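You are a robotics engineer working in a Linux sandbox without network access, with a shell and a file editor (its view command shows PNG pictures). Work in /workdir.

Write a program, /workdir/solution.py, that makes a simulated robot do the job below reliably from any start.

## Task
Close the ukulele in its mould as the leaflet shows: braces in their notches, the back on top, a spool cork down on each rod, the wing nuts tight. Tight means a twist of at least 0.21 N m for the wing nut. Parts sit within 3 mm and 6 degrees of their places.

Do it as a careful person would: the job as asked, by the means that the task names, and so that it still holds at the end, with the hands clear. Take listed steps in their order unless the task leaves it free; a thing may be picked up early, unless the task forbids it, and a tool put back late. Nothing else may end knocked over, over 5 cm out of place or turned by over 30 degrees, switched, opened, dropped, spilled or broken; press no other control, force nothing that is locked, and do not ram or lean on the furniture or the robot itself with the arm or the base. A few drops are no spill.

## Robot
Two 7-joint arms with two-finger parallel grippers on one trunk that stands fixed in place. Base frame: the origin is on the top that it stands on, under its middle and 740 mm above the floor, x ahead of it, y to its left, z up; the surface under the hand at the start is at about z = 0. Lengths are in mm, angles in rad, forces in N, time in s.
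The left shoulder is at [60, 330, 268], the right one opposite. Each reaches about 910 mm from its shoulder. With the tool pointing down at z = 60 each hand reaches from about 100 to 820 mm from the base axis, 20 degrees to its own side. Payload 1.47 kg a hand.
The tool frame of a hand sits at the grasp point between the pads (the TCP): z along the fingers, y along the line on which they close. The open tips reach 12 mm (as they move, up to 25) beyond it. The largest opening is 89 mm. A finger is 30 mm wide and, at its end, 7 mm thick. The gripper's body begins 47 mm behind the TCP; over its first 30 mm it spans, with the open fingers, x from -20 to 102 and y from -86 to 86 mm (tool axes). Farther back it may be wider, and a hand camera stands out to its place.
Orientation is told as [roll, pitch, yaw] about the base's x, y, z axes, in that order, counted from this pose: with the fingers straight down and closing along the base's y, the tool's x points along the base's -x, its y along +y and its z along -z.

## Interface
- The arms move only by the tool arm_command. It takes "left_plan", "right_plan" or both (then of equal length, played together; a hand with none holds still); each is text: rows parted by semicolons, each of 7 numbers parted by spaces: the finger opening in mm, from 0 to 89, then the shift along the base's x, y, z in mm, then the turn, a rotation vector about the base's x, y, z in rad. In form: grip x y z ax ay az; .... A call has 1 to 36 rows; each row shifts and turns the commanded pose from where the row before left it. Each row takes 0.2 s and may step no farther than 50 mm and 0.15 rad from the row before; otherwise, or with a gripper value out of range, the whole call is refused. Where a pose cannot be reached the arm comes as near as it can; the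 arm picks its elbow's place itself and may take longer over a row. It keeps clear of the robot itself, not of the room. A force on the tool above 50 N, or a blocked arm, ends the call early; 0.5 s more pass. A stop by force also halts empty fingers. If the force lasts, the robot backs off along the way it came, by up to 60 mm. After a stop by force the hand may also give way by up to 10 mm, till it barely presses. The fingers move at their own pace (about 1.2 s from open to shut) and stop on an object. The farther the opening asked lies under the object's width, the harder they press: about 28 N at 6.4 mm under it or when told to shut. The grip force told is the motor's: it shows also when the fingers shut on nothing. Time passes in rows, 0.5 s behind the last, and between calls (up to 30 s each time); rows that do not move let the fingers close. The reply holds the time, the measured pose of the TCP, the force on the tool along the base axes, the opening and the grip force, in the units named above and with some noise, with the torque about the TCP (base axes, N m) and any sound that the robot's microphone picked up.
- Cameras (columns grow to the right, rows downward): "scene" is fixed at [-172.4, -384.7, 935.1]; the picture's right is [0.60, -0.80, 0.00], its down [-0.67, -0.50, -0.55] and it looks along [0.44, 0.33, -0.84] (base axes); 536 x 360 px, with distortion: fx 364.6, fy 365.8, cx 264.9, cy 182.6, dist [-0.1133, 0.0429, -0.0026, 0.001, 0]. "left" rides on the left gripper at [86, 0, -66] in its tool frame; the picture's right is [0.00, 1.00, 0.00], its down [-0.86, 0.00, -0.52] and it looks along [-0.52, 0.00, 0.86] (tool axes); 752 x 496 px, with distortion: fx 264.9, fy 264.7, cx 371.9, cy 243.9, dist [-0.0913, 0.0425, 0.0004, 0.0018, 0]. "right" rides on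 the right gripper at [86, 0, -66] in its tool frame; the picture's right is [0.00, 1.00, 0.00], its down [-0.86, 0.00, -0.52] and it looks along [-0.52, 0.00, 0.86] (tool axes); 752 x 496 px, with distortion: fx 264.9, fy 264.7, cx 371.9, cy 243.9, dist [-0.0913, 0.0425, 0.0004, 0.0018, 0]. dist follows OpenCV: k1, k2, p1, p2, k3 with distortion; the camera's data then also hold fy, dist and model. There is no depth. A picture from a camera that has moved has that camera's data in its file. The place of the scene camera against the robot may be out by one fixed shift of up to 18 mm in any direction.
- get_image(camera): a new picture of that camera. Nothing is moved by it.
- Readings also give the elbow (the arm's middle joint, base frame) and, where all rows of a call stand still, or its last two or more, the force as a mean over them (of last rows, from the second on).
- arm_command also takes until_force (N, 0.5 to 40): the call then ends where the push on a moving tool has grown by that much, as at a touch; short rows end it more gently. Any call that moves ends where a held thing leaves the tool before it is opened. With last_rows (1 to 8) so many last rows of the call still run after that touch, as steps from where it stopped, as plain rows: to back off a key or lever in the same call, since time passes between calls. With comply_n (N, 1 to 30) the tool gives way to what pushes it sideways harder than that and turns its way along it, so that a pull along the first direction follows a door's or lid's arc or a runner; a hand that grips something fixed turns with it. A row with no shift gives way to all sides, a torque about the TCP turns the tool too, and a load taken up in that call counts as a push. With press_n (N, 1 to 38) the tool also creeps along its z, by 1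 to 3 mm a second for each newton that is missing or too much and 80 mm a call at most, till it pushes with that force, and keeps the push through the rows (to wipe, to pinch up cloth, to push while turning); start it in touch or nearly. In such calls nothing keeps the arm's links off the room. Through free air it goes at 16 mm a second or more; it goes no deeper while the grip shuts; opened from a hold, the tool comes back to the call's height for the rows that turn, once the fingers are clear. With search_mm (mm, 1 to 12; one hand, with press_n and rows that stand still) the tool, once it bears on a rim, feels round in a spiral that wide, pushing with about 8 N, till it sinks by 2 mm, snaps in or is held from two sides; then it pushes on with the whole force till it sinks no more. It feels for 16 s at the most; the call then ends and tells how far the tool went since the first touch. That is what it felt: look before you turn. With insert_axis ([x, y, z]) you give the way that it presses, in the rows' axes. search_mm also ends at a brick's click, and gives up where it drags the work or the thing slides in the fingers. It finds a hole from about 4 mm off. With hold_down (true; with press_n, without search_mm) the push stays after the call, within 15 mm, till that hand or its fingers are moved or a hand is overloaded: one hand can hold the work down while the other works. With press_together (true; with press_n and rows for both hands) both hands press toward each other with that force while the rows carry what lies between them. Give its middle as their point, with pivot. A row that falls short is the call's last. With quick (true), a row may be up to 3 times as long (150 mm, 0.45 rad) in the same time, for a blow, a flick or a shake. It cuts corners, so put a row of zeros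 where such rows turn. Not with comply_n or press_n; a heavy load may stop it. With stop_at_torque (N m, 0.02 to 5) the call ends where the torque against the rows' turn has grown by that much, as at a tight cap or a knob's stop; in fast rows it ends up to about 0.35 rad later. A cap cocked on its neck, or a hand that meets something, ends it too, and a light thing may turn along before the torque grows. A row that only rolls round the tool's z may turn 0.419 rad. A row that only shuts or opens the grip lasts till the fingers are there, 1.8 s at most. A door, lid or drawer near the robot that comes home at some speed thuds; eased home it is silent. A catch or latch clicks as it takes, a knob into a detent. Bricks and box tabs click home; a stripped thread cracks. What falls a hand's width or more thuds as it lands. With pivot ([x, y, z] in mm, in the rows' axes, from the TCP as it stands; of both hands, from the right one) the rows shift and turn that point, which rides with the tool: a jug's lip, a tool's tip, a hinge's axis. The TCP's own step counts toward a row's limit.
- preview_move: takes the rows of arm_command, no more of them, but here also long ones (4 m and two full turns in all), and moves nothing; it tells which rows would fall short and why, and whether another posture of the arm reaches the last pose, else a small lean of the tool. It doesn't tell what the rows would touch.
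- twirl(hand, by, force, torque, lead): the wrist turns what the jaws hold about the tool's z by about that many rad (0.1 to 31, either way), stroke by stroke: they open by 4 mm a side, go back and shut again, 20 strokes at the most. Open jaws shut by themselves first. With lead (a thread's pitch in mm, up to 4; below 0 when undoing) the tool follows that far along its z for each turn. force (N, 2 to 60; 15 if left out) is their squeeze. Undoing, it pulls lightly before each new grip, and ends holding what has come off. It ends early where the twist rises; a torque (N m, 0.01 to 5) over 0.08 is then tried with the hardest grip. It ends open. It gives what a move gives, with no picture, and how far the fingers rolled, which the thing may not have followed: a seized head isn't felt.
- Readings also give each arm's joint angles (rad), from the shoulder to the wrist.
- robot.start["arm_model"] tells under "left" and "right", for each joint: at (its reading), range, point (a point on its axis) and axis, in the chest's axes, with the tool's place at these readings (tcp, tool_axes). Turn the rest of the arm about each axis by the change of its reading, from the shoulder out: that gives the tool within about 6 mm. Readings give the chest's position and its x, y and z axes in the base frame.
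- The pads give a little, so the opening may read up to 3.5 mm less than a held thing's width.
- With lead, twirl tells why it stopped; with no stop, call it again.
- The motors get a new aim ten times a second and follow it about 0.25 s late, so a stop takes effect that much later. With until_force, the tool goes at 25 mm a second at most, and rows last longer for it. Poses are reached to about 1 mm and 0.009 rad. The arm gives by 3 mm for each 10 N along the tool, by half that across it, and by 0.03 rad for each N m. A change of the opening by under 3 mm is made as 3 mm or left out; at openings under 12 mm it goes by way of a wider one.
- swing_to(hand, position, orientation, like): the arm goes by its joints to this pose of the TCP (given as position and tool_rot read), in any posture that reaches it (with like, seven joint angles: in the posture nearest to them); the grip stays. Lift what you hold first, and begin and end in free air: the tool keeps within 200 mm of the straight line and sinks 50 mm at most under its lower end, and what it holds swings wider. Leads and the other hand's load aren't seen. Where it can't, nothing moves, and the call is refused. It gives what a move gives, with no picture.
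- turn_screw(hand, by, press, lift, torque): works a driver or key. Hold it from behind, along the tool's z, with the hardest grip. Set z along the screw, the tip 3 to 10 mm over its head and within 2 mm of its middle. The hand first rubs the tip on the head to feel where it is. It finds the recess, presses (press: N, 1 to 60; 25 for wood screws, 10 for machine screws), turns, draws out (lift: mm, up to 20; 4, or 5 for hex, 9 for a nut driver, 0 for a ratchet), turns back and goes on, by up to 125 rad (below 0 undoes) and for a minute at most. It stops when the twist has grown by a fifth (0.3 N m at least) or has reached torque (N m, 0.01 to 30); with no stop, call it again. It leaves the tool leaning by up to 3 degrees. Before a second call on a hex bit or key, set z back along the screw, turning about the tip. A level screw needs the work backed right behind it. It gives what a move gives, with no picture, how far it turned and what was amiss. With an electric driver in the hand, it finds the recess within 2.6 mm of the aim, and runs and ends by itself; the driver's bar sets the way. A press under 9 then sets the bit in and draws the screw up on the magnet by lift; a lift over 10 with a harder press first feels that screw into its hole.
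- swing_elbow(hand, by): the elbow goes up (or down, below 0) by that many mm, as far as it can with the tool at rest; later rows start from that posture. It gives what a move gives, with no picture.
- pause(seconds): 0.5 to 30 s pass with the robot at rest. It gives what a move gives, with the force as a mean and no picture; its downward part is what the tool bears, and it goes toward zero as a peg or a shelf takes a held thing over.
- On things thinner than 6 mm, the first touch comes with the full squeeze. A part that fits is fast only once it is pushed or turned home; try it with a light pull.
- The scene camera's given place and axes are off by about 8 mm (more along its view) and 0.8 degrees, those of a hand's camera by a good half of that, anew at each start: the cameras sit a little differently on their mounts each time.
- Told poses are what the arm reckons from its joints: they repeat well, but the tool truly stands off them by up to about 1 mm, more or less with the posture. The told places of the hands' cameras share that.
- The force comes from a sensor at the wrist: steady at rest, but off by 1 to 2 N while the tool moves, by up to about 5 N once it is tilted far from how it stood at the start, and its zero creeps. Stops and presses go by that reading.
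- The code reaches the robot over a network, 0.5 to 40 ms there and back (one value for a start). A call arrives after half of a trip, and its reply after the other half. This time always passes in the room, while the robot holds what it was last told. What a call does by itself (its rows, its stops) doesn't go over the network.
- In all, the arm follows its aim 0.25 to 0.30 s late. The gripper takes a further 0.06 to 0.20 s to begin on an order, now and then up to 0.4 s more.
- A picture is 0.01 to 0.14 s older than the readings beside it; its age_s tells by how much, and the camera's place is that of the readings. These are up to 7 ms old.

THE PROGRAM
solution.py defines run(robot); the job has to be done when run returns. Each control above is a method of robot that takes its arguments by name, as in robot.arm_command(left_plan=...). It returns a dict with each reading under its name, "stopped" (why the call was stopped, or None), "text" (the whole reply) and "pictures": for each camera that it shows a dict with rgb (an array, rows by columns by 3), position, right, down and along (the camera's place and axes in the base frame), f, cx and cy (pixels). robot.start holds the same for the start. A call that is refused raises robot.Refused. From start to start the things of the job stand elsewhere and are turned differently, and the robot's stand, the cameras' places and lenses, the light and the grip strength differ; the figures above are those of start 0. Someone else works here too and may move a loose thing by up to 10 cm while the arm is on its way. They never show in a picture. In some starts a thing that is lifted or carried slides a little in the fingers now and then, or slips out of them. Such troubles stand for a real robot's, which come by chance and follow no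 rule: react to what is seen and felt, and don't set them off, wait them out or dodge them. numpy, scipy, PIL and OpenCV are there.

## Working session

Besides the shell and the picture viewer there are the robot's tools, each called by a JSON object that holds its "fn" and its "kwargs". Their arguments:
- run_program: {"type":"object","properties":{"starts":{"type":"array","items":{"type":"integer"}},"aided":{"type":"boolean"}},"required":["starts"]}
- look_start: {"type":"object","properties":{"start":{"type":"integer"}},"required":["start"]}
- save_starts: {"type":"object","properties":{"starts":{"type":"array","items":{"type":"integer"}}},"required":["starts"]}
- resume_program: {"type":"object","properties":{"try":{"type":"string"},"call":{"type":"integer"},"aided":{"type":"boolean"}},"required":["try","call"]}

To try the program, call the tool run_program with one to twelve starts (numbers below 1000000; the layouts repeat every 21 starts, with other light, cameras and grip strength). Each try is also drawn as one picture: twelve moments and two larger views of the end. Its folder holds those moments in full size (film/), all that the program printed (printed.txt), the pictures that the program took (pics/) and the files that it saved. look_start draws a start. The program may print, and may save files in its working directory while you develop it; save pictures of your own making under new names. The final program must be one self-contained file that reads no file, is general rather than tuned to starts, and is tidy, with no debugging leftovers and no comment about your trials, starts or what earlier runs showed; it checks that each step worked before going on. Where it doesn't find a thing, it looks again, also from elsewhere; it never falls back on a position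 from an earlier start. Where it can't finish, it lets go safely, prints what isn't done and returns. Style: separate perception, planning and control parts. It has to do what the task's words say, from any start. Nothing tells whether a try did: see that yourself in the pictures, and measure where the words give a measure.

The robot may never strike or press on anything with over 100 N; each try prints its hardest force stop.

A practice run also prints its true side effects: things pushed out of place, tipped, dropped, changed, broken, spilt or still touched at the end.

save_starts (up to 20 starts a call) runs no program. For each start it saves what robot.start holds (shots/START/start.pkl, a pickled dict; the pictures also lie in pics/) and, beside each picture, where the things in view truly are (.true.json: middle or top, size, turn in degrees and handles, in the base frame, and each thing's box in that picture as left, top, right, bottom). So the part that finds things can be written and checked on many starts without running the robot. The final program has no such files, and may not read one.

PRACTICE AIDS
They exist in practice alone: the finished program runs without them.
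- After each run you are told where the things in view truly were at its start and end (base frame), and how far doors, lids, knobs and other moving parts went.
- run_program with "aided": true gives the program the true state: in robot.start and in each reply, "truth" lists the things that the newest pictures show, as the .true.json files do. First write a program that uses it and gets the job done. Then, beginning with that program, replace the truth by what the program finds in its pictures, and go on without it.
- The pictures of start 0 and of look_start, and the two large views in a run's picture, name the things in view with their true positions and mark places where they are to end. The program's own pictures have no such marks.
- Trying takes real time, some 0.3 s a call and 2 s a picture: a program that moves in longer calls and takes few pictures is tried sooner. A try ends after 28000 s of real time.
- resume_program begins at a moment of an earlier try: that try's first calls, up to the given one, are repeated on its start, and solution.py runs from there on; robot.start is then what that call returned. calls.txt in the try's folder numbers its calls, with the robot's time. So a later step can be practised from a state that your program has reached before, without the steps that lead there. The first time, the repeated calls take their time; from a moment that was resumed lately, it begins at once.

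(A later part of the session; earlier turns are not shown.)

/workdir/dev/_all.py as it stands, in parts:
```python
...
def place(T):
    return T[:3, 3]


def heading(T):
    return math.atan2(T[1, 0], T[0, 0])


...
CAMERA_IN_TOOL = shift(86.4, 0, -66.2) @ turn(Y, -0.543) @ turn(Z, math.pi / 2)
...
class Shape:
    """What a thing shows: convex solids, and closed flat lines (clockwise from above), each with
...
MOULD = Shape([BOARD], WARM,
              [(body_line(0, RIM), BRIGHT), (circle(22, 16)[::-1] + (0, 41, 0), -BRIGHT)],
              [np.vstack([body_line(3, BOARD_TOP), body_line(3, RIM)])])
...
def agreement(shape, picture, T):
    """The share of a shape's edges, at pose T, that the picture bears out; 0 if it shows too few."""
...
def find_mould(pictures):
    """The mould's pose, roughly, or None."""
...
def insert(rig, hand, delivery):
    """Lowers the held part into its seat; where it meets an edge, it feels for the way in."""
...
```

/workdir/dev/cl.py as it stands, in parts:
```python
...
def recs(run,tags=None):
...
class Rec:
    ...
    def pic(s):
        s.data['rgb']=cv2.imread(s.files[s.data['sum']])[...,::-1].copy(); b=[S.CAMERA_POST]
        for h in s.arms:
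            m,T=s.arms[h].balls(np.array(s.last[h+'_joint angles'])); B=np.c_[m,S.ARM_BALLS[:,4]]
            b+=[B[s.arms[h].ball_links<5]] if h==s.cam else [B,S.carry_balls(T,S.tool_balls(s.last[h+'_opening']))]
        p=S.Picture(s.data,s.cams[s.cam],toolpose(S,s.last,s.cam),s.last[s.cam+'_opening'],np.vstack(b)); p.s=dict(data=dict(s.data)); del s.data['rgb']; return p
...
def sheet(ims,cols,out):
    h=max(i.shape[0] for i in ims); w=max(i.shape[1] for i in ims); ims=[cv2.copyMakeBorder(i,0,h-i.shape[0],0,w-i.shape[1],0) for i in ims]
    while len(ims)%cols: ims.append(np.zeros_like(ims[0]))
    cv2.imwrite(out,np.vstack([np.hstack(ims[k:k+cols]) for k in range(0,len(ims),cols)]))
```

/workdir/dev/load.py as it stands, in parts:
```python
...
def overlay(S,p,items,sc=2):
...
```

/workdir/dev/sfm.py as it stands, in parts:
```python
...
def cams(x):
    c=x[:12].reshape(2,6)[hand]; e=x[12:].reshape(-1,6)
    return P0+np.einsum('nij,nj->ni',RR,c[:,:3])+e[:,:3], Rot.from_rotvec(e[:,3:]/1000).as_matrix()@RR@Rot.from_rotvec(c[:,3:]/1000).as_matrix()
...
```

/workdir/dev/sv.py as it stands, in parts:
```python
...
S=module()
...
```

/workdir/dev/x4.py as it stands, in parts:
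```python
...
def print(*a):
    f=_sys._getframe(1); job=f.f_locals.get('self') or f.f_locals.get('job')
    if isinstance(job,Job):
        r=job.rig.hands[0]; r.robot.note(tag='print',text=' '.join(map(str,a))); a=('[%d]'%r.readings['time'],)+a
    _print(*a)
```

```bash
cd /workdir; tail -n 5 runs/019_start56/printed.txt; ls -la runs/019_start56 runs/019_start61 | head -40; cat dev/rec.py dev/lg.py dev/see.py dev/am2.py; free -m; df -h . | tail -1
```

```text
[1039] Trying again: the left hand fell short: None
[1048] Trying again: the left hand fell short: None
[1056] Trying again: the left hand fell short: None
[1064] Trying again: the left hand fell short: None
[1302] Trying again: the wing nut has slipped out
runs/019_start56:
total 1520
drwxr-xr-x  4 agent agent    4096 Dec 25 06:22 .
drwxr-xr-x 91 agent agent    4096 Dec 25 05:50 ..
-rw-r--r--  1 agent agent   18812 Jan  1  1970 calls.txt
drwxr-xr-x  2 agent agent    4096 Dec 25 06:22 film
-rw-r--r--  1 agent agent 1382164 Jan  1  1970 film.png
drwxr-xr-x  2 agent agent   12288 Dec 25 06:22 pics
-rw-r--r--  1 agent agent     534 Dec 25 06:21 printed.txt
-rw-r--r--  1 agent agent  120124 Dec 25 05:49 solution.py

runs/019_start61:
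total 6148
drwxr-xr-x  4 agent agent    4096 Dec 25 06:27 .
drwxr-xr-x 91 agent agent    4096 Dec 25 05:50 ..
-rw-r--r--  1 agent agent   20688 Jan  1  1970 calls.txt
drwxr-xr-x  2 agent agent    4096 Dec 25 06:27 film
-rw-r--r--  1 agent agent 1598150 Jan  1  1970 film.png
-rw-r--r--  1 agent agent 4515636 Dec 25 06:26 log.pkl
drwxr-xr-x  2 agent agent   12288 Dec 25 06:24 pics
-rw-r--r--  1 agent agent     182 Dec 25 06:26 printed.txt
-rw-r--r--  1 agent agent  120124 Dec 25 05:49 solution.py
# ---- development recorder (not part of the final program) ----
import pickle as _pk, time as _tm, traceback as _tb
class _Rec:
    def __init__(s, robot):
        s._r = robot; s.Refused = robot.Refused; s.start = dict(robot.start); s.log = []
        if 'arm_model' not in s.start: s.start.update(_pk.loads(_AM))
        s.log.append(('start', {}, s._slim(s.start), _tm.time()))
    def _slim(s, r):
        r = dict(r)
        if r.get('pictures'): r['pictures'] = {k: {**{a: b for a, b in v.items() if a != 'rgb'}, 'sum': int(v['rgb'].sum())} for k, v in r['pictures'].items()}
        return r
    def __getattr__(s, name):
        def call(**kw):
            try: r = getattr(s._r, name)(**kw)
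            except s.Refused as e:
                s.log.append((name, kw, {'refused': str(e)}, _tm.time())); raise
            s.log.append((name, kw, s._slim(r), _tm.time())); return r
        return call
    def note(s, **kw): s.log.append(('note', kw, {}, _tm.time()))
_run = run
def run(robot):
    rec = _Rec(robot)
    try: _run(rec)
    except Exception: print(_tb.format_exc())
    finally: _pk.dump(rec.log, open('log.pkl', 'wb')); print('real s', round(_tm.time() - rec.log[0][3]), 'cpu', round(_tm.process_time()))
"""lg.py RUN [t0 t1]: calls between two times; without times the moves"""
import sys,pickle,numpy as np,glob
np.set_printoptions(precision=1,suppress=True,linewidth=200)
L=pickle.load(open(glob.glob(f'/workdir/runs/{sys.argv[1]}*')[-1]+'/log.pkl','rb')); t=0; n=0; k=0
rng=[float(v) for v in sys.argv[2:4]]
for name,kw,r,_ in L:
    t=r.get('time',t); n+=name not in('note','start')
    on=rng and rng[0]<=t<=rng[1]
    if name=='note':
        if kw['tag']=='snap': k+=1
        if kw['tag']=='move' and (on or not rng): print('%.0f snap%d %s'%(t,k-1,kw['what']))
        if kw['tag']=='print' and (on or not rng): print('%.0f   !! %s'%(t,kw['text']))
        if on and kw['tag'] not in('snap','move','print'): print('   look',kw['tag'],n+1)
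    elif on and name!='get_image' and name!='start':
        if 'refused' in r: print(n,name,'REFUSED',r['refused'][:60]); continue
        h=kw.get('hand') or ('left' if 'left_plan' in kw else 'right'); s=''
        if name=='arm_command':
            R=np.array([x.split() for x in kw[h+'_plan'].split(';')],float); s='%d g%.0f d%s a%.2f '%(len(R),R[0,0],R[:,1:4].sum(0),R[:,6].sum())+' '.join('%s=%s'%(a[:5],b) for a,b in kw.items() if 'plan' not in a)
        print('%.1f %s %s %s -> %s y%.2f o%.1f F%s Tz%.2f %s'%(t,h[0],name[:3],s,np.array(r[h+'_position']),r[h+'_tool_rot'][2],r[h+'_opening'],np.array(r[h+'_contact_force']),r[h+'_ft_torque'][2],(r['stopped'] or '').split(':')[-1][:60]))
"""see.py RUN t0 t1 [tag] [scale]: sheet of the pictures between two times, with the part's outline"""
import sys; sys.path.insert(0,'dev')
from cl import *
run=glob.glob(f'runs/{sys.argv[1]}*')[-1][5:]; t0,t1=map(float,sys.argv[2:4]); tag=sys.argv[4].split(',') if len(sys.argv)>4 and sys.argv[4]!='-' else None; sc=int(sys.argv[5]) if len(sys.argv)>5 else 1; ims=[]
for r in [r for r in recs(run,tag) if t0<=r.t<=t1][:12]:
    p=r.pic(); it=[(r.part.kind.shape,r.part.pose)] if r.part and not r.held else [(r.held.kind.shape,r.pose@r.held.pose)] if r.held else []
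    im=overlay(S,p,it,sc)[:440*sc]
    if sc>1 and it:
        u,v=(p.project(S.place(it[0][1])[None])[0]*sc).astype(int); im=cv2.copyMakeBorder(im,220,220,260,260,0)[max(v,0):max(v,0)+440,max(u,0):max(u,0)+520]
    im=im.copy(); cv2.putText(im,'%.0f %s %s'%(r.t,r.cam,r.tag),(5,20),0,.6,(0,255,255),2); ims.append(im)
sheet(ims,min(len(ims),2 if sc==1 else 3),'v/see.png')
_AM=b'\x80\x04\x95\xbc\x06\x00\x00\x00\x00\x00\x00}\x94\x8c\tarm_model\x94}\x94(\x8c\x04left\x94}\x94(\x8c\x02at\x94]\x94(G?\xe4\xfd\r\x06x\xc0\x05G\xbf\xd22"\x91\xfb?\xa7G\xbf\x97\xf3\x8cT6\xb8\xfaG@\x01\x0f<\xb3\xe5u:G\xbf{(\x0f\x12\xc2zcG?\xf4\xb4.\xdb\xb5\x9d\xdcG\xc0\x04\x0c\x88\xa4~\xcf\xeae\x8c\x05range\x94]\x94(]\x94(G\xc0\x08oD\x91)\x88\x90G@\x08oD\x91)\x88\x90e]\x94(G\xc0\x002V\xff\xc1\x15\xdfG@\x00y\xd5\xe4\xa3\x83\'e]\x94(G\xc0\x08oD\x91)\x88\x90G@\x08oD\x91)\x88\x90e]\x94(G\xbf\xaa\xce\xee\x0f<\xb3\xe5G@\tE\xbc\x01\xa3n/e]\x94(G\xc0\x08oD\x91)\x88\x90G@\x08oD\x91)\x88\x90e]\x94(G\xbf\xfa\x87i\xec,\xe4eG@\x08\xda\x80If{_e]\x94(G\xc0\x08oD\x91)\x88\x90G@\x08oD\x91)\x88\x90ee\x8c\x05point\x94]\x94(]\x94(G@N\x00\x00\x00\x00\x00\x00G@t\xa0\x00\x00\x00\x00\x00G\x00\x00\x00\x00\x00\x00\x00\x00e]\x94(G@N\x00\x00\x00\x00\x00\x00G@t\xa0\x00\x00\x00\x00\x00G\x00\x00\x00\x00\x00\x00\x00\x00e]\x94(G\xc0\x14ffffffG@w\xc1\x99\x99\x99\x99\x9aG@q\x94\xcc\xcc\xcc\xcc\xcde]\x94(G@A\xc0\x00\x00\x00\x00\x00G@u\xe6fffffG@r\x80\x00\x00\x00\x00\x00e]\x94(G@s\xe1\x99\x99\x99\x99\x9aG@a\xd6fffffG@qK33333e]\x94(G@s\xe1\x99\x99\x99\x99\x9aG@a\xd6fffffG@qK33333e]\x94(G@w\xb333333G@Xl\xcc\xcc\xcc\xcc\xcdG@fvfffffee\x8c\x04axis\x94]\x94(]\x94(G\x00\x00\x00\x00\x00\x00\x00\x00G\x00\x00\x00\x00\x00\x00\x00\x00G\xbf\xf0\x00\x00\x00\x00\x00\x00e]\x94(G?\xe3\x84M\x01:\x92\xa3G?\xe9\\(\xf5\xc2\x8f\\G\x00\x00\x00\x00\x00\x00\x00\x00e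]\x94(G?\xcctS\x8e\xf3MjG\xbf\xc5\xe6\x9a\xd4,<\x9fG\xbf\xee\xb6\xae}Vl\xf4e]\x94(G?\xe2\xf0\xd8D\xd0\x13\xa9G?\xe9\xca\xc0\x83\x12n\x98G\xbf{\x08\x9a\x02u%Fe]\x94(G\xbf\xe8\xc5m\\\xfa\xac\xdaG?\xe2C,\xa5zxlG?\xd1\x87\x93\xdd\x97\xf6+e]\x94(G?\xe2\xfd!\xff.H\xe9G?\xe9\xc1\xbd\xa5\x11\x9c\xe0G\xbf*6\xe2\xeb\x1cC-e]\x94(G?C\xa9*0U2aG\xbf*6\xe2\xeb\x1cC-G?\xf0\x00\x00\x00\x00\x00\x00ee\x8c\x06slides\x94]\x94(\x89\x89\x89\x89\x89\x89\x89e\x8c\x03tcp\x94]\x94(G@w\xb1\x99\x99\x99\x99\x9aG@Xl\xcc\xcc\xcc\xcc\xcdG@=\xe6fffffe\x8c\ttool_axes\x94]\x94(]\x94(G\xbf\xf0\x00\x00\x00\x00\x00\x00G\xbf*6\xe2\xeb\x1cC-G?C\xa9*0U2ae]\x94(G\xbf*6\xe2\xeb\x1cC-G?\xf0\x00\x00\x00\x00\x00\x00G?*6\xe2\xeb\x1cC-e]\x94(G\xbfC\xa9*0U2aG?*6\xe2\xeb\x1cC-G\xbf\xf0\x00\x00\x00\x00\x00\x00eeu\x8c\x05right\x94}\x94(h\x05]\x94(G?\xf6@9\xab\xf38qG\xbf\xe2\xa6\rEb\xe0\xa0G\xbf\xea\x05S&\x17\xc1\xbeG@\x01\x12\xd24\xeb\x9a\x17G\xbf\xda\x9b{\xf1\xe8\xe6\x08G?\xf7\x18\xd2^\xdd\x05)G\xc0\x03X\x05\xe5\xf3\x0e\x80eh\x07]\x94(]\x94(G\xc0\x08oD\x91)\x88\x90G@\x08oD\x91)\x88\x90e]\x94(G\xc0\x002V\xff\xc1\x15\xdfG@\x00y\xd5\xe4\xa3\x83\'e]\x94(G\xc0\x08oD\x91)\x88\x90G@\x08oD\x91)\x88\x90e]\x94(G\xbf\xaa\xce\xee\x0f<\xb3\xe5G@\tE\xbc\x01\xa3n/e]\x94(G\xc0\x08oD\x91)\x88\x90G@\x08oD\x91)\x88\x90e]\x94(G\xbf\xfa\x87i\xec,\xe4eG@\x08\xda\x80If{_e]\x94(G\xc0\x08oD\x91)\x88\x90G@\x08oD\x91)\x88\x90eeh\x10]\x94(]\x94(G@N\x00\x00\x00\x00\x00\x00G\xc0t\xa0\x00\x00\x00\x00\x00G\x00\x00\x00\x00\x00\x00\x00\x00e]\x94(G@N\x00\x00\x00\x00\x00\x00G\xc0t\xa0\x00\x00\x00\x00\x00G\x00\x00\x00\x00\x00\x00\x00\x00e]\x94(G@?\x19\x99\x99\x99\x99\x9aG\xc0~\x89\x99\x99\x99\x99\x9aG@n\x96fffffe]\x94(G@R\x80\x00\x00\x00\x00\x00G\xc0}\x1c\xcc\xcc\xcc\xcc\xcdG@p\x88\x00\x00\x00\x00\x00e]\x94(G@vC33333G\xc0p(\x00\x00\x00\x00\x00G@r;33333e]\x94(G@vC33333G\xc0p(\x00\x00\x00\x00\x00G@r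;33333e]\x94(G@y\xd4\xcc\xcc\xcc\xcc\xcdG\xc0j\x06fffffG@hVfffffeeh\x19]\x94(]\x94(G\x00\x00\x00\x00\x00\x00\x00\x00G\x00\x00\x00\x00\x00\x00\x00\x00G?\xf0\x00\x00\x00\x00\x00\x00e]\x94(G\xbf\xef{J#9\xc0\xecG?\xc6\xec\xbf\xb1[W?G\x00\x00\x00\x00\x00\x00\x00\x00e]\x94(G\xbf\xb97K\xc6\xa7\xef\x9eG\xbf\xe1S&\x17\xc1\xbd\xa5G?\xea\xb8Q\xeb\x85\x1e\xb8e]\x94(G\xbf\xe2(\xf5\xc2\x8f\\)G?\xe7\x08\x9a\x02u%FG?\xd9\x96R\xbd<6\x11e]\x94(G?\xe7\xcd5\xa8Xy>G?\xe5\x01:\x92\xa3\x05SG\xbf\xc0\'RT`\xaaee]\x94(G\xbf\xe5-w1\x8f\xc5\x05G?\xe7\xfd\x8a\xda\xb9\xf5ZG\xbfM}\xbfH\x7f\xcb\x92e]\x94(G?S\xa9*0U2aG\xbf*6\xe2\xeb\x1cC-G\xbf\xf0\x00\x00\x00\x00\x00\x00eeh"]\x94(\x89\x89\x89\x89\x89\x89\x89eh$]\x94(G@y\xd6fffffG\xc0j\t\x99\x99\x99\x99\x9aG@Fs33333eh&]\x94(]\x94(G\xbf\xf0\x00\x00\x00\x00\x00\x00G?:6\xe2\xeb\x1cC-G\xbfS\xa9*0U2ae]\x94(G?:6\xe2\xeb\x1cC-G?\xf0\x00\x00\x00\x00\x00\x00G\xbf*6\xe2\xeb\x1cC-e]\x94(G?S\xa9*0U2aG\xbf*6\xe2\xeb\x1cC-G\xbf\xf0\x00\x00\x00\x00\x00\x00eeuus.'
               total        used        free      shared  buff/cache   available
Mem:            3984         346        3506          13         362        3638
Swap:              0           0           0
/dev/vda        252G  5.4G   76G   7% /
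```

```bash
cd /workdir && export OMP_NUM_THREADS=1 OPENBLAS_NUM_THREADS=1; python3 dev/lg.py 019_start80 | head -12; python3 dev/lg.py 019_start80 120 225 | cut -c1-170
```

```text
106 snap0 short brace0 [143 758] l c0.6 seat
178 snap1 middle brace0 [159 586] l c1.3 seat
214   !! Trying again: the middle brace does not go into its place
223   !! Trying again: the middle brace has slipped out
237 snap2 middle brace0 [108 701] l c1.8 seat
279   !! Trying again: the middle brace does not go into its place
296 snap3 middle brace0 [ 78 664] l c2.4 seat
330   !! Trying again: the middle brace does not go into its place
345 snap4 middle brace0 [ 78 664] l c3.0 seat
380   !! Trying again: the middle brace does not go into its place
395 snap5 middle brace0 [ 78 664] l c4.0 seat
433   !! Trying again: the middle brace does not go into its place
137.5 l arm 1 g24 d[0. 0. 0.] a0.00  -> [389.3 520.1 397.6] y-2.62 o24.0 F[0.  0.3 0. ] Tz-0.01 
139.2 r swi  -> [593.8 -17.2 406.5] y-2.87 o88.7 F[ 0.3 -0.2  0.1] Tz0.00 
141.5 r swi  -> [ 441.2 -329.4  398.1] y-3.14 o88.7 F[-0.1  0.   0.1] Tz-0.01 
144.1 l swi  -> [142.  758.1 117.7] y-1.40 o24.0 F[0.1 0.4 0.2] Tz0.00 
   look come_down 61
145.8 l arm 2 g24 d[  0.   -0.  -47.7] a-0.00  -> [141.9 758.8  70.1] y-1.39 o24.0 F[-0.2  0.1  0.2] Tz-0.01 
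   look come_down 63
148.4 l arm 9 g24 d[  0.4   0.7 -42.6] a-0.00 until=4 -> [142.5 759.5  28.1] y-1.40 o24.0 F[0.1 0.3 0.3] Tz-0.01 
149.7 l arm 1 g0 d[0. 0. 0.] a0.00  -> [142.5 759.5  28. ] y-1.40 o7.1 F[0.1 0.3 0.4] Tz-0.01 
151.2 l arm 4 g0 d[ 0.  0. 90.] a0.00  -> [142.1 758.9 118.1] y-1.40 o7.1 F[0.3 0.  0. ] Tz0.00 
   look pick 67
153.2 l swi  -> [357.9 505.6 174.4] y-3.14 o6.8 F[0. 0. 0.] Tz0.00 
154.1 l arm 2 g0 d[  0.5  -0.2 -50.9] a-0.00  -> [358.4 506.2 124.6] y-3.14 o6.8 F[0.3 0.1 0. ] Tz-0.02 
   look come_over_seat 70
158.3 l arm 18 g0 d[  0.   0. -42.] a0.00 until=3.5 -> [358.1 505.8  82.1] y-3.14 o6.8 F[0.1 0.1 0.3] Tz0.00 
159.1 l arm 1 g0 d[ 0.  0. 21.] a0.00  -> [358.  506.1 103.2] y-3.14 o6.8 F[ 0.3  0.2 -0.1] Tz-0.01 
161.6 l arm 10 g0 d[  0.9   0.  -21. ] a0.00 until=3.5 -> [359.3 505.9  82.2] y-3.14 o6.8 F[0.3 0.2 0. ] Tz0.00 
162.3 l arm 1 g0 d[ 0.  0. 21.] a0.00  -> [358.9 505.9 103.4] y-3.14 o6.8 F[0.3 0.4 0.1] Tz-0.01 
164.9 l arm 10 g0 d[ -1.8  -0.  -21. ] a0.00 until=3.5 -> [357.4 506.   82.1] y-3.14 o6.8 F[0.3 0.8 0. ] Tz0.00 
165.6 l arm 1 g0 d[ 0.  0. 21.] a0.00  -> [356.9 506.3 103.5] y-3.14 o6.8 F[0.3 0.3 0. ] Tz0.00 
168.3 l arm 11 g0 d[  2.7   0.  -21. ] a0.00 until=3.5 -> [360.5 506.   82.8] y-3.14 o6.8 F[0.1 0.5 0.3] Tz0.00 
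169.1 l arm 1 g0 d[ 0.  0. 21.] a0.00  -> [360.1 506.1 103.8] y-3.14 o6.8 F[0.5 0.5 0.3] Tz0.00 
171.8 l arm 11 g0 d[ -3.6  -0.  -21. ] a0.00 until=3.5 -> [356.6 506.3  83.1] y-3.14 o6.8 F[ 0.1 -0.2  0. ] Tz0.00 
172.6 l arm 1 g0 d[ 0.  0. 21.] a0.00  -> [355.9 505.8 104.4] y-3.14 o6.8 F[ 0.2  0.1 -0.3] Tz0.00 
175.1 l arm 10 g0 d[  1.8   0.8 -21. ] a0.00 until=3.5 -> [358.5 506.9  83.7] y-3.14 o6.8 F[0.2 0.3 0.3] Tz0.00 
176.2 l arm 1 g24 d[0. 0. 0.] a0.00  -> [358.6 506.9  83.7] y-3.14 o24.0 F[0.1 0.3 0.3] Tz-0.01 
177.7 l arm 4 g24 d[ 0.  0. 90.] a0.00  -> [357.6 506.5 173.2] y-3.14 o24.0 F[0.2 0.4 0. ] Tz-0.01 
   look insert 84
178 snap1 middle brace0 [159 586] l c1.3 seat
179.1 l swi  -> [297.8 569.1 177.4] y-2.66 o24.0 F[0.1 0.3 0.3] Tz-0.01 
180.5 l swi  -> [159.5 585.8 118.9] y-1.65 o24.0 F[0.  0.4 0.6] Tz0.00 
   look come_down 87
181.4 l arm 2 g24 d[  0.   -0.  -47.7] a-0.00  -> [159.9 585.   71.1] y-1.65 o24.0 F[0.1 0.  0.2] Tz-0.01 
   look come_down 89
184.0 l arm 9 g24 d[ -2.8  -1.2 -41.2] a-0.00 until=4 -> [157.  583.7  29.9] y-1.67 o24.0 F[0.1 0.4 0.5] Tz-0.01 
185.4 l arm 1 g0 d[0. 0. 0.] a0.00  -> [157.1 583.8  29.9] y-1.67 o7.1 F[0.1 0.3 0.5] Tz-0.01 
186.8 l arm 4 g0 d[ 0.  0. 90.] a0.00  -> [157.  583.4 120.5] y-1.67 o7.1 F[0.  0.2 0.2] Tz-0.01 
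   look pick 93
188.7 l swi  -> [249.7 550.6 147.7] y-1.11 o7.1 F[0.2 0.  0.3] Tz-0.02 
190.9 l swi  -> [358.6 559.3 177. ] y0.00 o6.8 F[-0.2  0.3  0.4] Tz-0.01 
191.8 l arm 2 g0 d[  0.    0.  -51.6] a-0.00  -> [358.2 559.4 124.6] y0.00 o6.8 F[0.2 0.5 0.6] Tz-0.01 
   look come_over_seat 97
194.8 l arm 18 g0 d[  1.3  -0.1 -41.4] a0.00 until=3.5 -> [359.  559.8 101.5] y0.00 o6.8 F[-0.1  0.2  1.1] Tz0.00  the force on the tool changed by as much as was asked; 
195.6 l arm 1 g0 d[0. 0. 4.] a0.00  -> [359.9 559.2 105.3] y-0.00 o6.8 F[0.2 0.4 0.1] Tz-0.01 
196.9 l arm 10 g0 d[ -0.9  -0.  -21.8] a0.00 until=3.5 -> [358.3 559.2 101.2] y0.00 o6.8 F[0.3 0.4 0.8] Tz-0.02  the force on the tool changed by as much as was asked; th
197.7 l arm 1 g0 d[0. 0. 4.] a0.00  -> [358.  559.1 105.6] y0.00 o6.8 F[-0.1  0.3  0.2] Tz-0.01 
199.0 l arm 10 g0 d[  1.8   0.  -21.5] a0.00 until=3.5 -> [360.2 559.8 101.3] y0.00 o6.8 F[-0.1  0.   0.7] Tz0.00  the force on the tool changed by as much as was asked; 
199.7 l arm 1 g0 d[0. 0. 4.] a0.00  -> [359.9 559.3 105.4] y0.00 o6.8 F[-0.1  0.2  0.5] Tz-0.01 
201.2 l arm 11 g0 d[ -2.7  -0.  -21.6] a0.00 until=3.5 -> [357.  559.3 101.2] y0.00 o6.8 F[0.2 0.2 0.9] Tz-0.01  the force on the tool changed by as much as was asked; th
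202.1 l arm 1 g0 d[0. 0. 4.] a0.00  -> [357.4 559.4 105.7] y0.00 o6.8 F[0.1 0.2 0.3] Tz-0.01 
203.7 l arm 11 g0 d[  3.6   0.  -21.5] a0.00 until=3.5 -> [361.7 559.3 100.8] y0.00 o6.8 F[0.2 0.4 0.8] Tz-0.01  the force on the tool changed by as much as was asked; th
204.4 l arm 1 g0 d[0. 0. 4.] a0.00  -> [361.2 558.9 104.8] y0.00 o6.8 F[0.  0.6 0.4] Tz-0.01 
205.8 l arm 10 g0 d[ -1.8  -0.8 -21.1] a0.00 until=3.5 -> [359.3 558.8 100.9] y0.00 o6.8 F[-0.3  0.1  0.7] Tz0.00  the force on the tool changed by as much as was asked; 
206.5 l arm 1 g0 d[0. 0. 4.] a0.00  -> [359.2 558.7 105.1] y0.00 o6.8 F[0.  0.3 0.1] Tz-0.01 
207.9 l arm 10 g0 d[ -0.    1.6 -21.2] a0.00 until=3.5 -> [359.3 560.3 100.9] y0.00 o6.8 F[-0.3  0.5  0.7] Tz-0.02  the force on the tool changed by as much as was asked;
208.7 l arm 1 g0 d[0. 0. 4.] a0.00  -> [359.1 560.4 105. ] y0.00 o6.8 F[-0.1  0.3  0.3] Tz-0.01 
210.3 l arm 11 g0 d[ -2.7  -0.8 -21.2] a0.00 until=3.5 -> [356.6 559.2 100.9] y0.00 o6.8 F[-0.2  0.1  0.7] Tz-0.01  the force on the tool changed by as much as was asked;
211.0 l arm 1 g0 d[0. 0. 4.] a0.00  -> [356.5 559.3 104.5] y0.00 o6.8 F[0.1 0.3 0.3] Tz-0.01 
212.8 l arm 12 g0 d[  5.4   0.  -21.2] a0.00 until=3.5 -> [361.9 559.2 100.9] y0.00 o6.8 F[-0.1  0.2  0.6] Tz-0.01  the force on the tool changed by as much as was asked;
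213.5 l arm 1 g0 d[0. 0. 4.] a0.00  -> [361.7 559.  105. ] y0.00 o6.8 F[-0.1  0.3  0.2] Tz0.00 
214   !! Trying again: the middle brace does not go into its place
215.0 r pau  -> [ 441.1 -329.5  398. ] y-3.14 o88.7 F[-0.3  0.   0.2] Tz-0.01 
217.9 l arm 7 g0 d[-0.7 -0.  60.1] a-0.00 until=15 -> [361.6 559.1 165.3] y0.00 o6.8 F[-0.1  0.2  0.3] Tz-0.01 
222.6 l swi  -> [ 89.  703.5 122.2] y-2.93 o0.0 F[-0.3 -0.3 -0.1] Tz0.00  the held thing left the tool; the commanded pose is now the
223   !! Trying again: the middle brace has slipped out
224.1 r pau  -> [ 441.1 -329.5  398. ] y-3.14 o88.7 F[-0.3 -0.1  0.1] Tz-0.01 
```

```bash
cd /workdir && export OMP_NUM_THREADS=1 OPENBLAS_NUM_THREADS=1; cat dev/load.py dev/cl.py; cat src/62_views.py | sed -n 1,45p; cat src/40_picture.py
```

```text
import pickle,cv2,numpy as np,sys,glob,os,importlib.util,json
np.set_printoptions(precision=2,suppress=True,linewidth=170)
def module(files=None):
    src=''.join(open(f).read() for f in (files or sorted(glob.glob('/workdir/src/*.py'))))
    open(f'/tmp/_all{os.getpid()}.py','w').write(src); os.replace(f'/tmp/_all{os.getpid()}.py','/workdir/dev/_all.py')
    spec=importlib.util.spec_from_file_location('sol','/workdir/dev/_all.py'); S=importlib.util.module_from_spec(spec); sys.modules['sol']=S; spec.loader.exec_module(S); return S
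def load(run):
    """yields log entries with rgb restored"""
    d='/workdir/runs/'+run; L=pickle.load(open(d+'/log.pkl','rb'))
    files={}
    for f in glob.glob(d+'/pics/*.png'):
        im=cv2.imread(f)[...,::-1]; files[int(im.sum())]=f
    for name,kw,r,t in L:
        for c,p in (r.get('pictures') or {}).items():
            f=files.get(p['sum'])
            if f: p['rgb']=cv2.imread(f)[...,::-1].copy(); p['file']=f
    return L
def shots(run):
    L=load(run); last={}; tag=None; out=[]
    for name,kw,r,t in L:
        if name=='note': tag=kw.get('tag'); continue
        last.update({k:v for k,v in r.items() if k not in('pictures','truth')})
        if name=='get_image': out.append(dict(cam=kw['camera'],data=r['pictures'][kw['camera']],tag=tag,last=dict(last),truth=r.get('truth')))
    return L[0][2],out
def truths(n):
    th={}
    for c in ('scene','left','right'):
        for x in json.load(open(f'/workdir/shots/{n}/pics/000_{c}.true.json'))['things']: th[(x['name'],tuple(x['centre']))]=x
    return list(th.values())
def toolpose(S,last,h): return S.tool_pose(last[h+'_position'],*last[h+'_tool_rot'][::-1])
def camera_of(S,v): return S.Camera(v[0]@v[1],v[2]) if len(v)==5 else S.Camera(*v[:3])
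def pictures(S,run,cams=None):
    st,sh=shots(run); cams=cams or {h:S.Camera() for h in('left','right')}
    arms={h:S.Arm(st['arm_model'][h],S.pose((0,0,268)),h=='left') for h in cams}; out=[]
    for s in sh:
        if s['cam']=='scene': continue
        b=[S.CAMERA_POST]
        for h in arms:
            m,T=arms[h].balls(np.array(s['last'][h+'_joint angles'])); B=np.c_[m,S.ARM_BALLS[:,4]]
            if h==s['cam']: b.append(B[arms[h].ball_links<5])
            else: t=S.tool_balls(s['last'][h+'_opening']); b+=[B,np.c_[S.carry(T,t[:,:3]),t[:,3]]]
        p=S.Picture(s['data'],cams[s['cam']],toolpose(S,s['last'],s['cam']),s['last'][s['cam']+'_opening'],np.vstack(b)); p.s=s; out.append(p)
    return cams,out
def overlay(S,p,items,sc=2):
    im=p.s['data']['rgb'][...,::-1].copy(); im[p.clear==0]//=2; im=cv2.resize(im,None,fx=sc,fy=sc,interpolation=cv2.INTER_CUBIC)
    for shape,T in items:
        pts,px,out,ti=S.edge_points(shape,p,S.inverse(p.pose)@T)
        if not len(pts): continue
        off,st=S.edge_offsets(p,px,out,ti,2)
        for a,o,s in zip(px,off,st): cv2.circle(im,tuple(np.rint((a+.5)*sc-.5).astype(int).tolist()),1 if sc>3 else 0,(0,255,0) if abs(o)<1.1 and s>.054 else (255,0,255),-1)
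    return im
"""close-up records of a run: recs(run) -> list of dicts with picture, note, truth"""
import sys; sys.path.insert(0,'dev')
from sv import *
def part_of(t): return t and S.Part(KINDS[t[0]],t[1],t[2],t[3])
def recs(run,tags=None):
    d='/workdir/runs/'+run; L=pickle.load(open(d+'/log.pkl','rb'))
    cache=d+'/sums.pkl'
    if os.path.exists(cache): files=pickle.load(open(cache,'rb'))
    else:
        files={int(cv2.imread(f).sum()):f for f in glob.glob(d+'/pics/*.png')}; pickle.dump(files,open(cache,'wb'))
    snaps=[l[1]['snap'] for l in L if l[0]=='note' and l[1].get('tag')=='snap']; st=snaps[0]['start']
    cams={h:camera_of(S,v) for h,v in snaps[0]['hands'].items()}
    arms={h:S.Arm(st['arm_model'][h],S.pose((0,0,268)),h=='left') for h in cams}
    last={}; note=None; snap=None; move=None; out=[]
    for i,(name,kw,r,t) in enumerate(L):
        if name=='note':
            if kw['tag']=='snap': snap=kw['snap']
            elif kw['tag']=='move': move=kw
            elif kw['tag']!='print': note=kw
            continue
        last.update({k:v for k,v in r.items() if k not in('pictures','truth')})
        if name=='get_image' and note and (tags is None or note['tag'] in tags):
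            out.append(Rec(i=i,L=L,cam=kw['camera'],data=r['pictures'][kw['camera']],note=note,last=dict(last),truth=r.get('truth'),snap=snap,move=move,files=files,cams=cams,arms=arms,run=run))
    return out
def recal(run,R):
    """gives the records a calibration by the present code"""
    f=f'/workdir/runs/{run}/cal.pkl'
    if not os.path.exists(f):
        V=[r for r in recs(run,['view']) if r.snap is None]; out={}
        for h in('left','right'):
            c=V[0].cams[h]; c.mount=S.CAMERA_IN_TOOL.copy(); c.frame=np.eye(4); m=S.calibrate(c,[r.pic() for r in V if r.cam==h],R[-1].snap['mould']); out[h]=c.mount,m
        pickle.dump(out,open(f,'wb'))
    out=pickle.load(open(f,'rb'))
    for r in R: r.cams[r.cam].mount=out[r.cam][0]; r.cams[r.cam].frame=S.shift(z=-out[r.cam][1][2,3]); r.mould=r.cams[r.cam].frame@out[r.cam][1]; r.pose=r.cams[r.cam].frame@toolpose(S,r.last,r.cam)
    print(run,{h:(S.place(m).round(2).tolist(),round(S.heading(m),4)) for h,(c,m) in out.items()}); return R
class Rec:
    def __init__(s,**k): s.__dict__.update(k); s.held=part_of(s.note['held']); s.part=part_of(s.note['part']); s.pose=s.note['pose']; s.goal=s.note['goal']; s.tag=s.note['tag']; s.t=s.last['time']
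    def pic(s):
        s.data['rgb']=cv2.imread(s.files[s.data['sum']])[...,::-1].copy(); b=[S.CAMERA_POST]
        for h in s.arms:
            m,T=s.arms[h].balls(np.array(s.last[h+'_joint angles'])); B=np.c_[m,S.ARM_BALLS[:,4]]
            b+=[B[s.arms[h].ball_links<5]] if h==s.cam else [B,S.carry_balls(T,S.tool_balls(s.last[h+'_opening']))]
        p=S.Picture(s.data,s.cams[s.cam],toolpose(S,s.last,s.cam),s.last[s.cam+'_opening'],np.vstack(b)); p.s=dict(data=dict(s.data)); del s.data['rgb']; return p
    def after(s,pred):
        for name,kw,r,t in s.L[s.i+1:]:
            if name=='note' and kw['tag']=='snap': return
            if pred(name,kw,r): yield name,kw,r
def sheet(ims,cols,out):
    h=max(i.shape[0] for i in ims); w=max(i.shape[1] for i in ims); ims=[cv2.copyMakeBorder(i,0,h-i.shape[0],0,w-i.shape[1],0) for i in ims]
    while len(ims)%cols: ims.append(np.zeros_like(ims[0]))
    cv2.imwrite(out,np.vstack([np.hstack(ims[k:k+cols]) for k in range(0,len(ims),cols)]))
# ======================================================================================
# Planning: where to look from, and where to wait
# ======================================================================================

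def viewing(eye, target, yaw):
    """The tool pose that has the camera at the eye, with the clear part of its picture on the target."""
    sight = unit(np.asarray(target, float) - eye)
    T = pose(R=spin(unit(np.cross(sight, Z)), math.acos(-sight[2]))) @ tool_pose((0, 0, 0), yaw, 0.26)
    return shift(*(eye - carry(T, place(CAMERA_IN_TOOL)))) @ T


def views_of(target, eye, yaw):
    """Tool poses that show a target, each with a cost for how far it strays from the wanted eye and yaw."""
    steps = [(0, 0, 0), (0, 0, 90)] + [step for radius in (70, 150, 260) for step in circle(radius, count=6)]
    return [(norm(np.array(step)) / 120 + abs(turned) / 1.5, viewing(np.add(eye, step), target, yaw + turned))
            for step in steps for turned in np.radians((0, 40, -40, 90, -90, 180))]


def survey_plan(mould, again):
    """Targets, eyes and yaws that cover the bench around the mould; they differ each time.

    The first time some views look in from outside, over the things that stand around; later at the mould's sides."""
    height, aside, yaw = (430, 0, 0.0) if not again else (350, 100 * (again % 2), 0.9 * again)
    views = []
    for row, y in enumerate(range(aside - 420, aside + 421, 210)):
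        columns = [(-220, yaw + math.pi / 2 * (-1) ** row), (60, yaw)] + [(230, yaw)] * (y < -100)
        views += [((x, y, 0), (x - 40 * (x > 100), y, height), turned) for x, turned in columns[::(-1) ** row]]
    if again:
        views += [((x / 2, y / 2, 0), (x, y, 300), yaw) for x, y in ((130, 150), (-160, 150), (-160, -170), (130, -170))]
    else:
        views.insert(0, ((0, -600, 0), (0, -660, 400), 0))
        views.insert(7, ((290, -130, 0), (330, -130, 410), math.pi))
        views += [((40, 560, 0), (40, 620, 400), 0), ((290, 170, 0), (330, 170, 410), math.pi)]
    return [(place(mould) + target, place(mould) + eye, turned) for target, eye, turned in views]


def waiting_postures(mover):
    """Postures with the hand drawn in, all round the arm's foot."""
    found = []
    for radius, azimuth in itertools.product((260, 380), np.radians(range(-150, 180, 30))):
        where = shift(*mover.arm.points[0]) @ turn(Z, azimuth) @ shift(radius, 0, 130)
        found += list(mover.postures([tool_pose(place(where), azimuth + math.pi)], OPEN_TOOL)[0][:1])
    return np.array(found).reshape(-1, 7)


# ======================================================================================
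# Perception: pictures, and fitting shapes to them
# ======================================================================================

MAT = ((-0.14, 0.11), (-0.05, 0.05), (-0.9, 0.7))


@dataclass
class Camera:
    """What has been learnt about one hand's camera: how it sits on the tool and how the mat looks to it.

    The frame turns what its arm reckons into poses that hold for both arms."""
    mount: np.ndarray = field(default_factory=CAMERA_IN_TOOL.copy)
    mat_colour: np.ndarray = field(default_factory=lambda: np.zeros(3))
    frame: np.ndarray = field(default_factory=lambda: np.eye(4))


class Picture:
    """One picture of a hand's camera, with the tool's told pose and what the robot itself hides."""

    def __init__(self, data, camera, tool, opening, robot_balls):
        self.camera, self.tool = camera, tool
        self.focus = np.array([data['f'], data.get('fy', data['f'])])
        self.middle = np.array([data['cx'], data['cy']])
        self.distortion = data.get('dist', np.zeros(5))
        self.rgb, self.opening, self.robot_balls = data['rgb'], opening, robot_balls
        self.develop()

    def develop(self):
        """Works out what shows, where the mat is, and the colours against the mat's near them."""
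        self.clear = self.not_hidden()
        log = np.log(cv2.GaussianBlur(self.rgb.astype(np.float32), (0, 0), 0.6) + 12)
        log -= self.camera.mat_colour.astype(np.float32)
        mat = (likeness_to(MAT, cv2.GaussianBlur(log, (0, 0), 0.7)) > 0.5) & (self.clear > 0)
        _, labels, stats, _ = cv2.connectedComponentsWithStats(
            cv2.morphologyEx(mat.astype(np.uint8), cv2.MORPH_OPEN, np.ones((2, 2), np.uint8)), connectivity=4)
        self.mat = (mat & (labels > 0) & (stats[:, cv2.CC_STAT_AREA] > 250)[labels]).astype(np.uint8)
        light, share = (cv2.resize(cv2.GaussianBlur(a[::4, ::4].astype(np.float32), (0, 0), 7), log.shape[1::-1])
                        for a in (log[..., 1] * self.mat, self.mat))
        self.log = ((log - (light / (share + 0.02))[..., None]) * 4096).astype(np.int16)

    @property
    def pose(self):
        return self.camera.frame @ self.tool @ self.camera.mount

    def pixels(self, points):
        """Where points of the camera's frame show; far outside the picture if they can't."""
        k1, k2, p1, p2, k3 = self.distortion
        n = points[..., :2] / np.maximum(points[..., 2:], 1.0)
        r2 = dot(n, n)[..., None]
        n, r2 = n * np.sqrt(np.minimum(1, 4 / (r2 + 1e-9))), np.minimum(r2, 4)
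        skew = np.array([p2, p1])
        n = n * (1 + r2 * (k1 + r2 * (k2 + r2 * k3)) + 2 * dot(n, skew)[..., None]) + r2 * skew
        return self.middle + self.focus * n

    def project(self, points):
        return self.pixels(carry(inverse(self.pose), points))

    def not_hidden(self):
        clear, opening = np.ones(self.rgb.shape[:2], np.uint8), self.opening
        clear[int(self.middle[1] + 0.76 * self.focus[1]):] = 0
        tip, from_tool = finger_reach(opening), inverse(self.camera.mount)
        for side in (1, -1):
            link = np.vstack([corners((-17, 17), (opening / 2 - 2, opening / 2 + 16), (tip - 36,)),
                              corners((-17, 17), (10, opening / 2 + 50), (tip - 72,))]) * (1, side, 1)
            for solid in (finger_box(opening, side), link):
                paint(clear, self.pixels(carry(from_tool, solid)), 0)
        for ball in self.robot_balls:
            middle = carry(inverse(self.pose), ball[:3])
            if middle[2] > ball[3]:
                paint(clear, self.pixels(middle + circle(ball[3] + 4) @ triad(middle, X)[:, ::-1].T), 0)
        return cv2.erode(clear, np.ones((5, 5), np.uint8), borderValue=0)

    def with_fingers(self):
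        """The same picture with nothing counted as hidden."""
        bare = copy.copy(self)
        bare.clear = np.ones_like(self.clear)
        return bare

    def sample(self, image, pixels, outside=cv2.BORDER_REPLICATE):
        pixels = np.asarray(pixels, np.float32)
        values = cv2.remap(image, pixels if pixels.ndim == 3 else pixels[None], None, cv2.INTER_LINEAR,
                           borderMode=outside)
        return values if pixels.ndim == 3 else values[0]

    def colours(self, pixels):
        return self.sample(self.log, pixels) / np.float32(4096)

    def shows(self, pixels):
        return self.sample(self.clear, pixels, cv2.BORDER_CONSTANT) > 0

    def likeness(self, colour, points):
        """How well the picture fits a colour at some points, and whether it shows them."""
        pixels = self.project(points)
        seen = self.shows(pixels)
        return (likeness_to(colour, self.colours(pixels)) * seen).astype(np.float32), seen


def likeness_to(colour, log, softness=(0.16, 0.04, 0.16)):
    red, green, blue = np.moveaxis(log, -1, 0)
    likeness = 1.0
    for value, (low, high), soft in zip((red - blue, green - (red + blue) / 2, green), colour, softness):
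        likeness = likeness * np.clip(0.5 + np.minimum(value - low, high - value) / soft, 0, 1)
    return likeness


def paint(image, pixels, value):
    """Fills the convex hull of some pixels."""
    cv2.fillConvexPoly(image, cv2.convexHull(np.rint(pixels * 16).astype(np.int32)), value, shift=4)


def within(hull, pixels):
    """Whether pixels lie in a convex polygon."""
    sides, offsets = np.roll(hull, -1, 0) - hull, pixels[:, None] - hull
    return (sides[:, 0] * offsets[..., 1] - sides[:, 1] * offsets[..., 0] >= 0).all(1)


def edge_points(shape, picture, T, spacing=2.5):
    """Points on the edges that a shape shows, at pose T in the camera's frame.

    Gives their places on the shape, their pixels, the outward directions there, and their tints."""
    def pixels_of(points):
        return picture.pixels(carry(T, points))

    rings = []
    for solid in shape.solids + shape.covers:
        points = carry(T, solid)
        flat = 100 * points[:, :2] / np.maximum(points[:, 2:], 1.0)
        rings.append(solid[cv2.convexHull(flat.astype(np.float32), returnPoints=False)[:, 0]])
    up = (picture.pose @ T)[2, :3]
    lines = [(line, tint) for line, tint in shape.lines if unit(np.cross(np.roll(line, -1, 0), line).sum(0)) @ up > 0.7]
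    found = []
    for i, (ring, tint) in enumerate([(ring, shape.tint) for ring in rings[:len(shape.solids)]] + lines):
        ring = np.vstack([ring, ring[:1]])
        run = np.r_[0, np.cumsum(norm(np.diff(pixels_of(ring), axis=0)) + 1e-6)]
        at = np.linspace(0, run[-1], int(np.clip(run[-1] / spacing, 8, 200)), endpoint=False) + 0.5
        points, before, after = (np.stack([np.interp(at + d, run, ring[:, k], period=run[-1]) for k in range(3)], -1)
                                 for d in (0, -1, 1))
        pixels, along = pixels_of(points), unit(pixels_of(after) - pixels_of(before))
        outward = along[:, ::-1] * (1, -1)
        keep = picture.shows(pixels)
        for j, other in enumerate(rings):
            if i < len(shape.solids) and j != i:
                keep &= ~within(pixels_of(other), pixels + outward)
        found.append((points[keep], pixels[keep], outward[keep], np.tile(tint, (keep.sum(), 1))))
    return [np.concatenate(column) for column in zip(*found)]


def edge_offsets(picture, pixels, outward, tints, reach):
    """How far outward of each pixel the tint falls off, and how steeply."""
    steps = np.arange(-reach - 2, reach + 2.1, 0.5)
    line = pixels[:, None] + outward[:, None] * steps[:, None]
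    along = (outward[:, ::-1] * (1, -1))[:, None]
    profile = sum(dot(picture.colours(line + k * along), tints[:, None]) for k in (-1, 0, 1)) / 3
    fall = -2 * gaussian_filter1d(profile, 1.2, order=1, mode='nearest')
    inner = fall[:, 1:-1]
    peaks = (inner >= fall[:, :-2]) & (inner > fall[:, 2:]) & picture.shows(line)[:, 1:-1] & (abs(steps[1:-1]) <= reach)
    merit = peaks * np.sqrt(inner.clip(0)) / (1 + (steps[1:-1] / reach) ** 2)
    rows, best = np.arange(len(pixels)), merit.argmax(1) + 1
    a, b, c = fall[rows, best - 1], fall[rows, best], fall[rows, best + 1]
    return steps[best] + 0.25 * (c - a) / np.maximum(2 * b - a - c, 1e-6), b * (merit.max(1) > 0)


def agreement(shape, picture, T):
    """The share of a shape's edges, at pose T, that the picture bears out; 0 if it shows too few."""
    _, pixels, outward, tints = edge_points(shape, picture, inverse(picture.pose) @ T)
    if len(pixels) < 12:
        return 0.0
    offset, steepness = edge_offsets(picture, pixels, outward, tints, 2)
    return float(np.mean(np.clip(steepness / 0.08, 0, 1) * np.clip(1.75 - abs(offset), 0, 1)))


def fit(shape, pictures, locate, spread, reaches, start=None):
    """Finds the values for which the shape's edges lie on those in the pictures.

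    locate(values, picture) is the shape's pose in that camera's frame; the values are expected
    around zero with the given spread. Blur may move all edges a little outward or inward."""
    spread = np.array(spread, float)
    values = np.zeros(len(spread)) if start is None else start
    for reach in reaches:
        slopes, misses, weights = [], [], []
        for picture in pictures:
            points, pixels, outward, tints = edge_points(shape, picture, locate(values, picture))
            if len(points) < 4:
                continue
            offset, steepness = edge_offsets(picture, pixels, outward, tints, reach)
            moved = [picture.pixels(carry(locate(values + step, picture), points)) for step in np.diag(spread) / 100]
            slopes.append(np.c_[100 * dot(np.array(moved) - pixels, outward).T, np.full(len(points), 0.3)])
            misses.append(offset)
            weights.append(np.clip((steepness - 0.02) / 0.08, 0, 1))
        if not slopes:
            break
        J, miss, weight = np.vstack(slopes), np.concatenate(misses), np.concatenate(weights)
        step = np.zeros(len(spread) + 1)
        for _ in range(5):
            w = 2 * weight / (1 + ((miss - J @ step) / (0.4 * reach)) ** 2) ** 2
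            step = np.linalg.solve(J.T @ (J * w[:, None]) + np.eye(len(step)),
                                   J.T @ (w * miss) - np.r_[values / spread, 0])
        values = values + step[:-1] * spread
    return values
```

```bash
cd /workdir && export OMP_NUM_THREADS=1 OPENBLAS_NUM_THREADS=1; cat > dev/t1.py <<'E'
import sys; sys.path.insert(0,'dev')
from cl import *
R=recs('019_start80',['view']); V=[r for r in R if r.snap is None]; snap=[l[1]['snap'] for l in V[0].L if l[1].get('tag')=='snap'][0]
print(S.place(snap['mould']),S.heading(snap['mould']),len(V))
for h in('left','right'): c=V[0].cams[h]; print(h,S.place(c.mount),S.place(c.frame)); c.mount=S.CAMERA_IN_TOOL.copy(); c.frame=np.eye(4)
ims=[]
for k,r in enumerate(V[:6]):
    p=r.pic(); m=S.find_mould([p]); print(k,r.cam,S.place(p.pose),m is not None and (S.place(m),S.heading(m),S.agreement(S.Shape([],S.WARM,S.MOULD.lines),p,m)))
    ims.append(overlay(S,p,[(S.MOULD,m)] if m is not None else [],1))
sheet(ims[:4],2,'v/see.png')
E
python3 dev/t1.py
```

```text
[357.77 484.46   0.  ] 0.0010610707825621558 26
left [ 87.01  -3.   -69.19] [ 0.    0.   -0.34]
right [ 79.28   7.36 -78.27] [ 3.62 -0.26  3.01]
0 right [ 299.39 -129.87  449.65] (array([350.14, 479.69,   0.  ]), 0.0048208885950527065, 0.4935759668525012)
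1 left [300.3  150.27 449.82] (array([350.61, 542.95,   0.  ]), 0.0012442894060905672, 0.19945325471165126)
2 right [ 349.92 -181.03  399.77] False
3 left [130.31  59.6  429.52] False
4 left [410.72  58.8  429.59] (array([353.3 , 530.72,   0.  ]), 0.005036866641197447, 0.27444865265936336)
5 left [540.69  59.42 429.76] (array([352.33, 540.9 ,   0.  ]), 0.000548140276614635, 0.25190484374435823)
```

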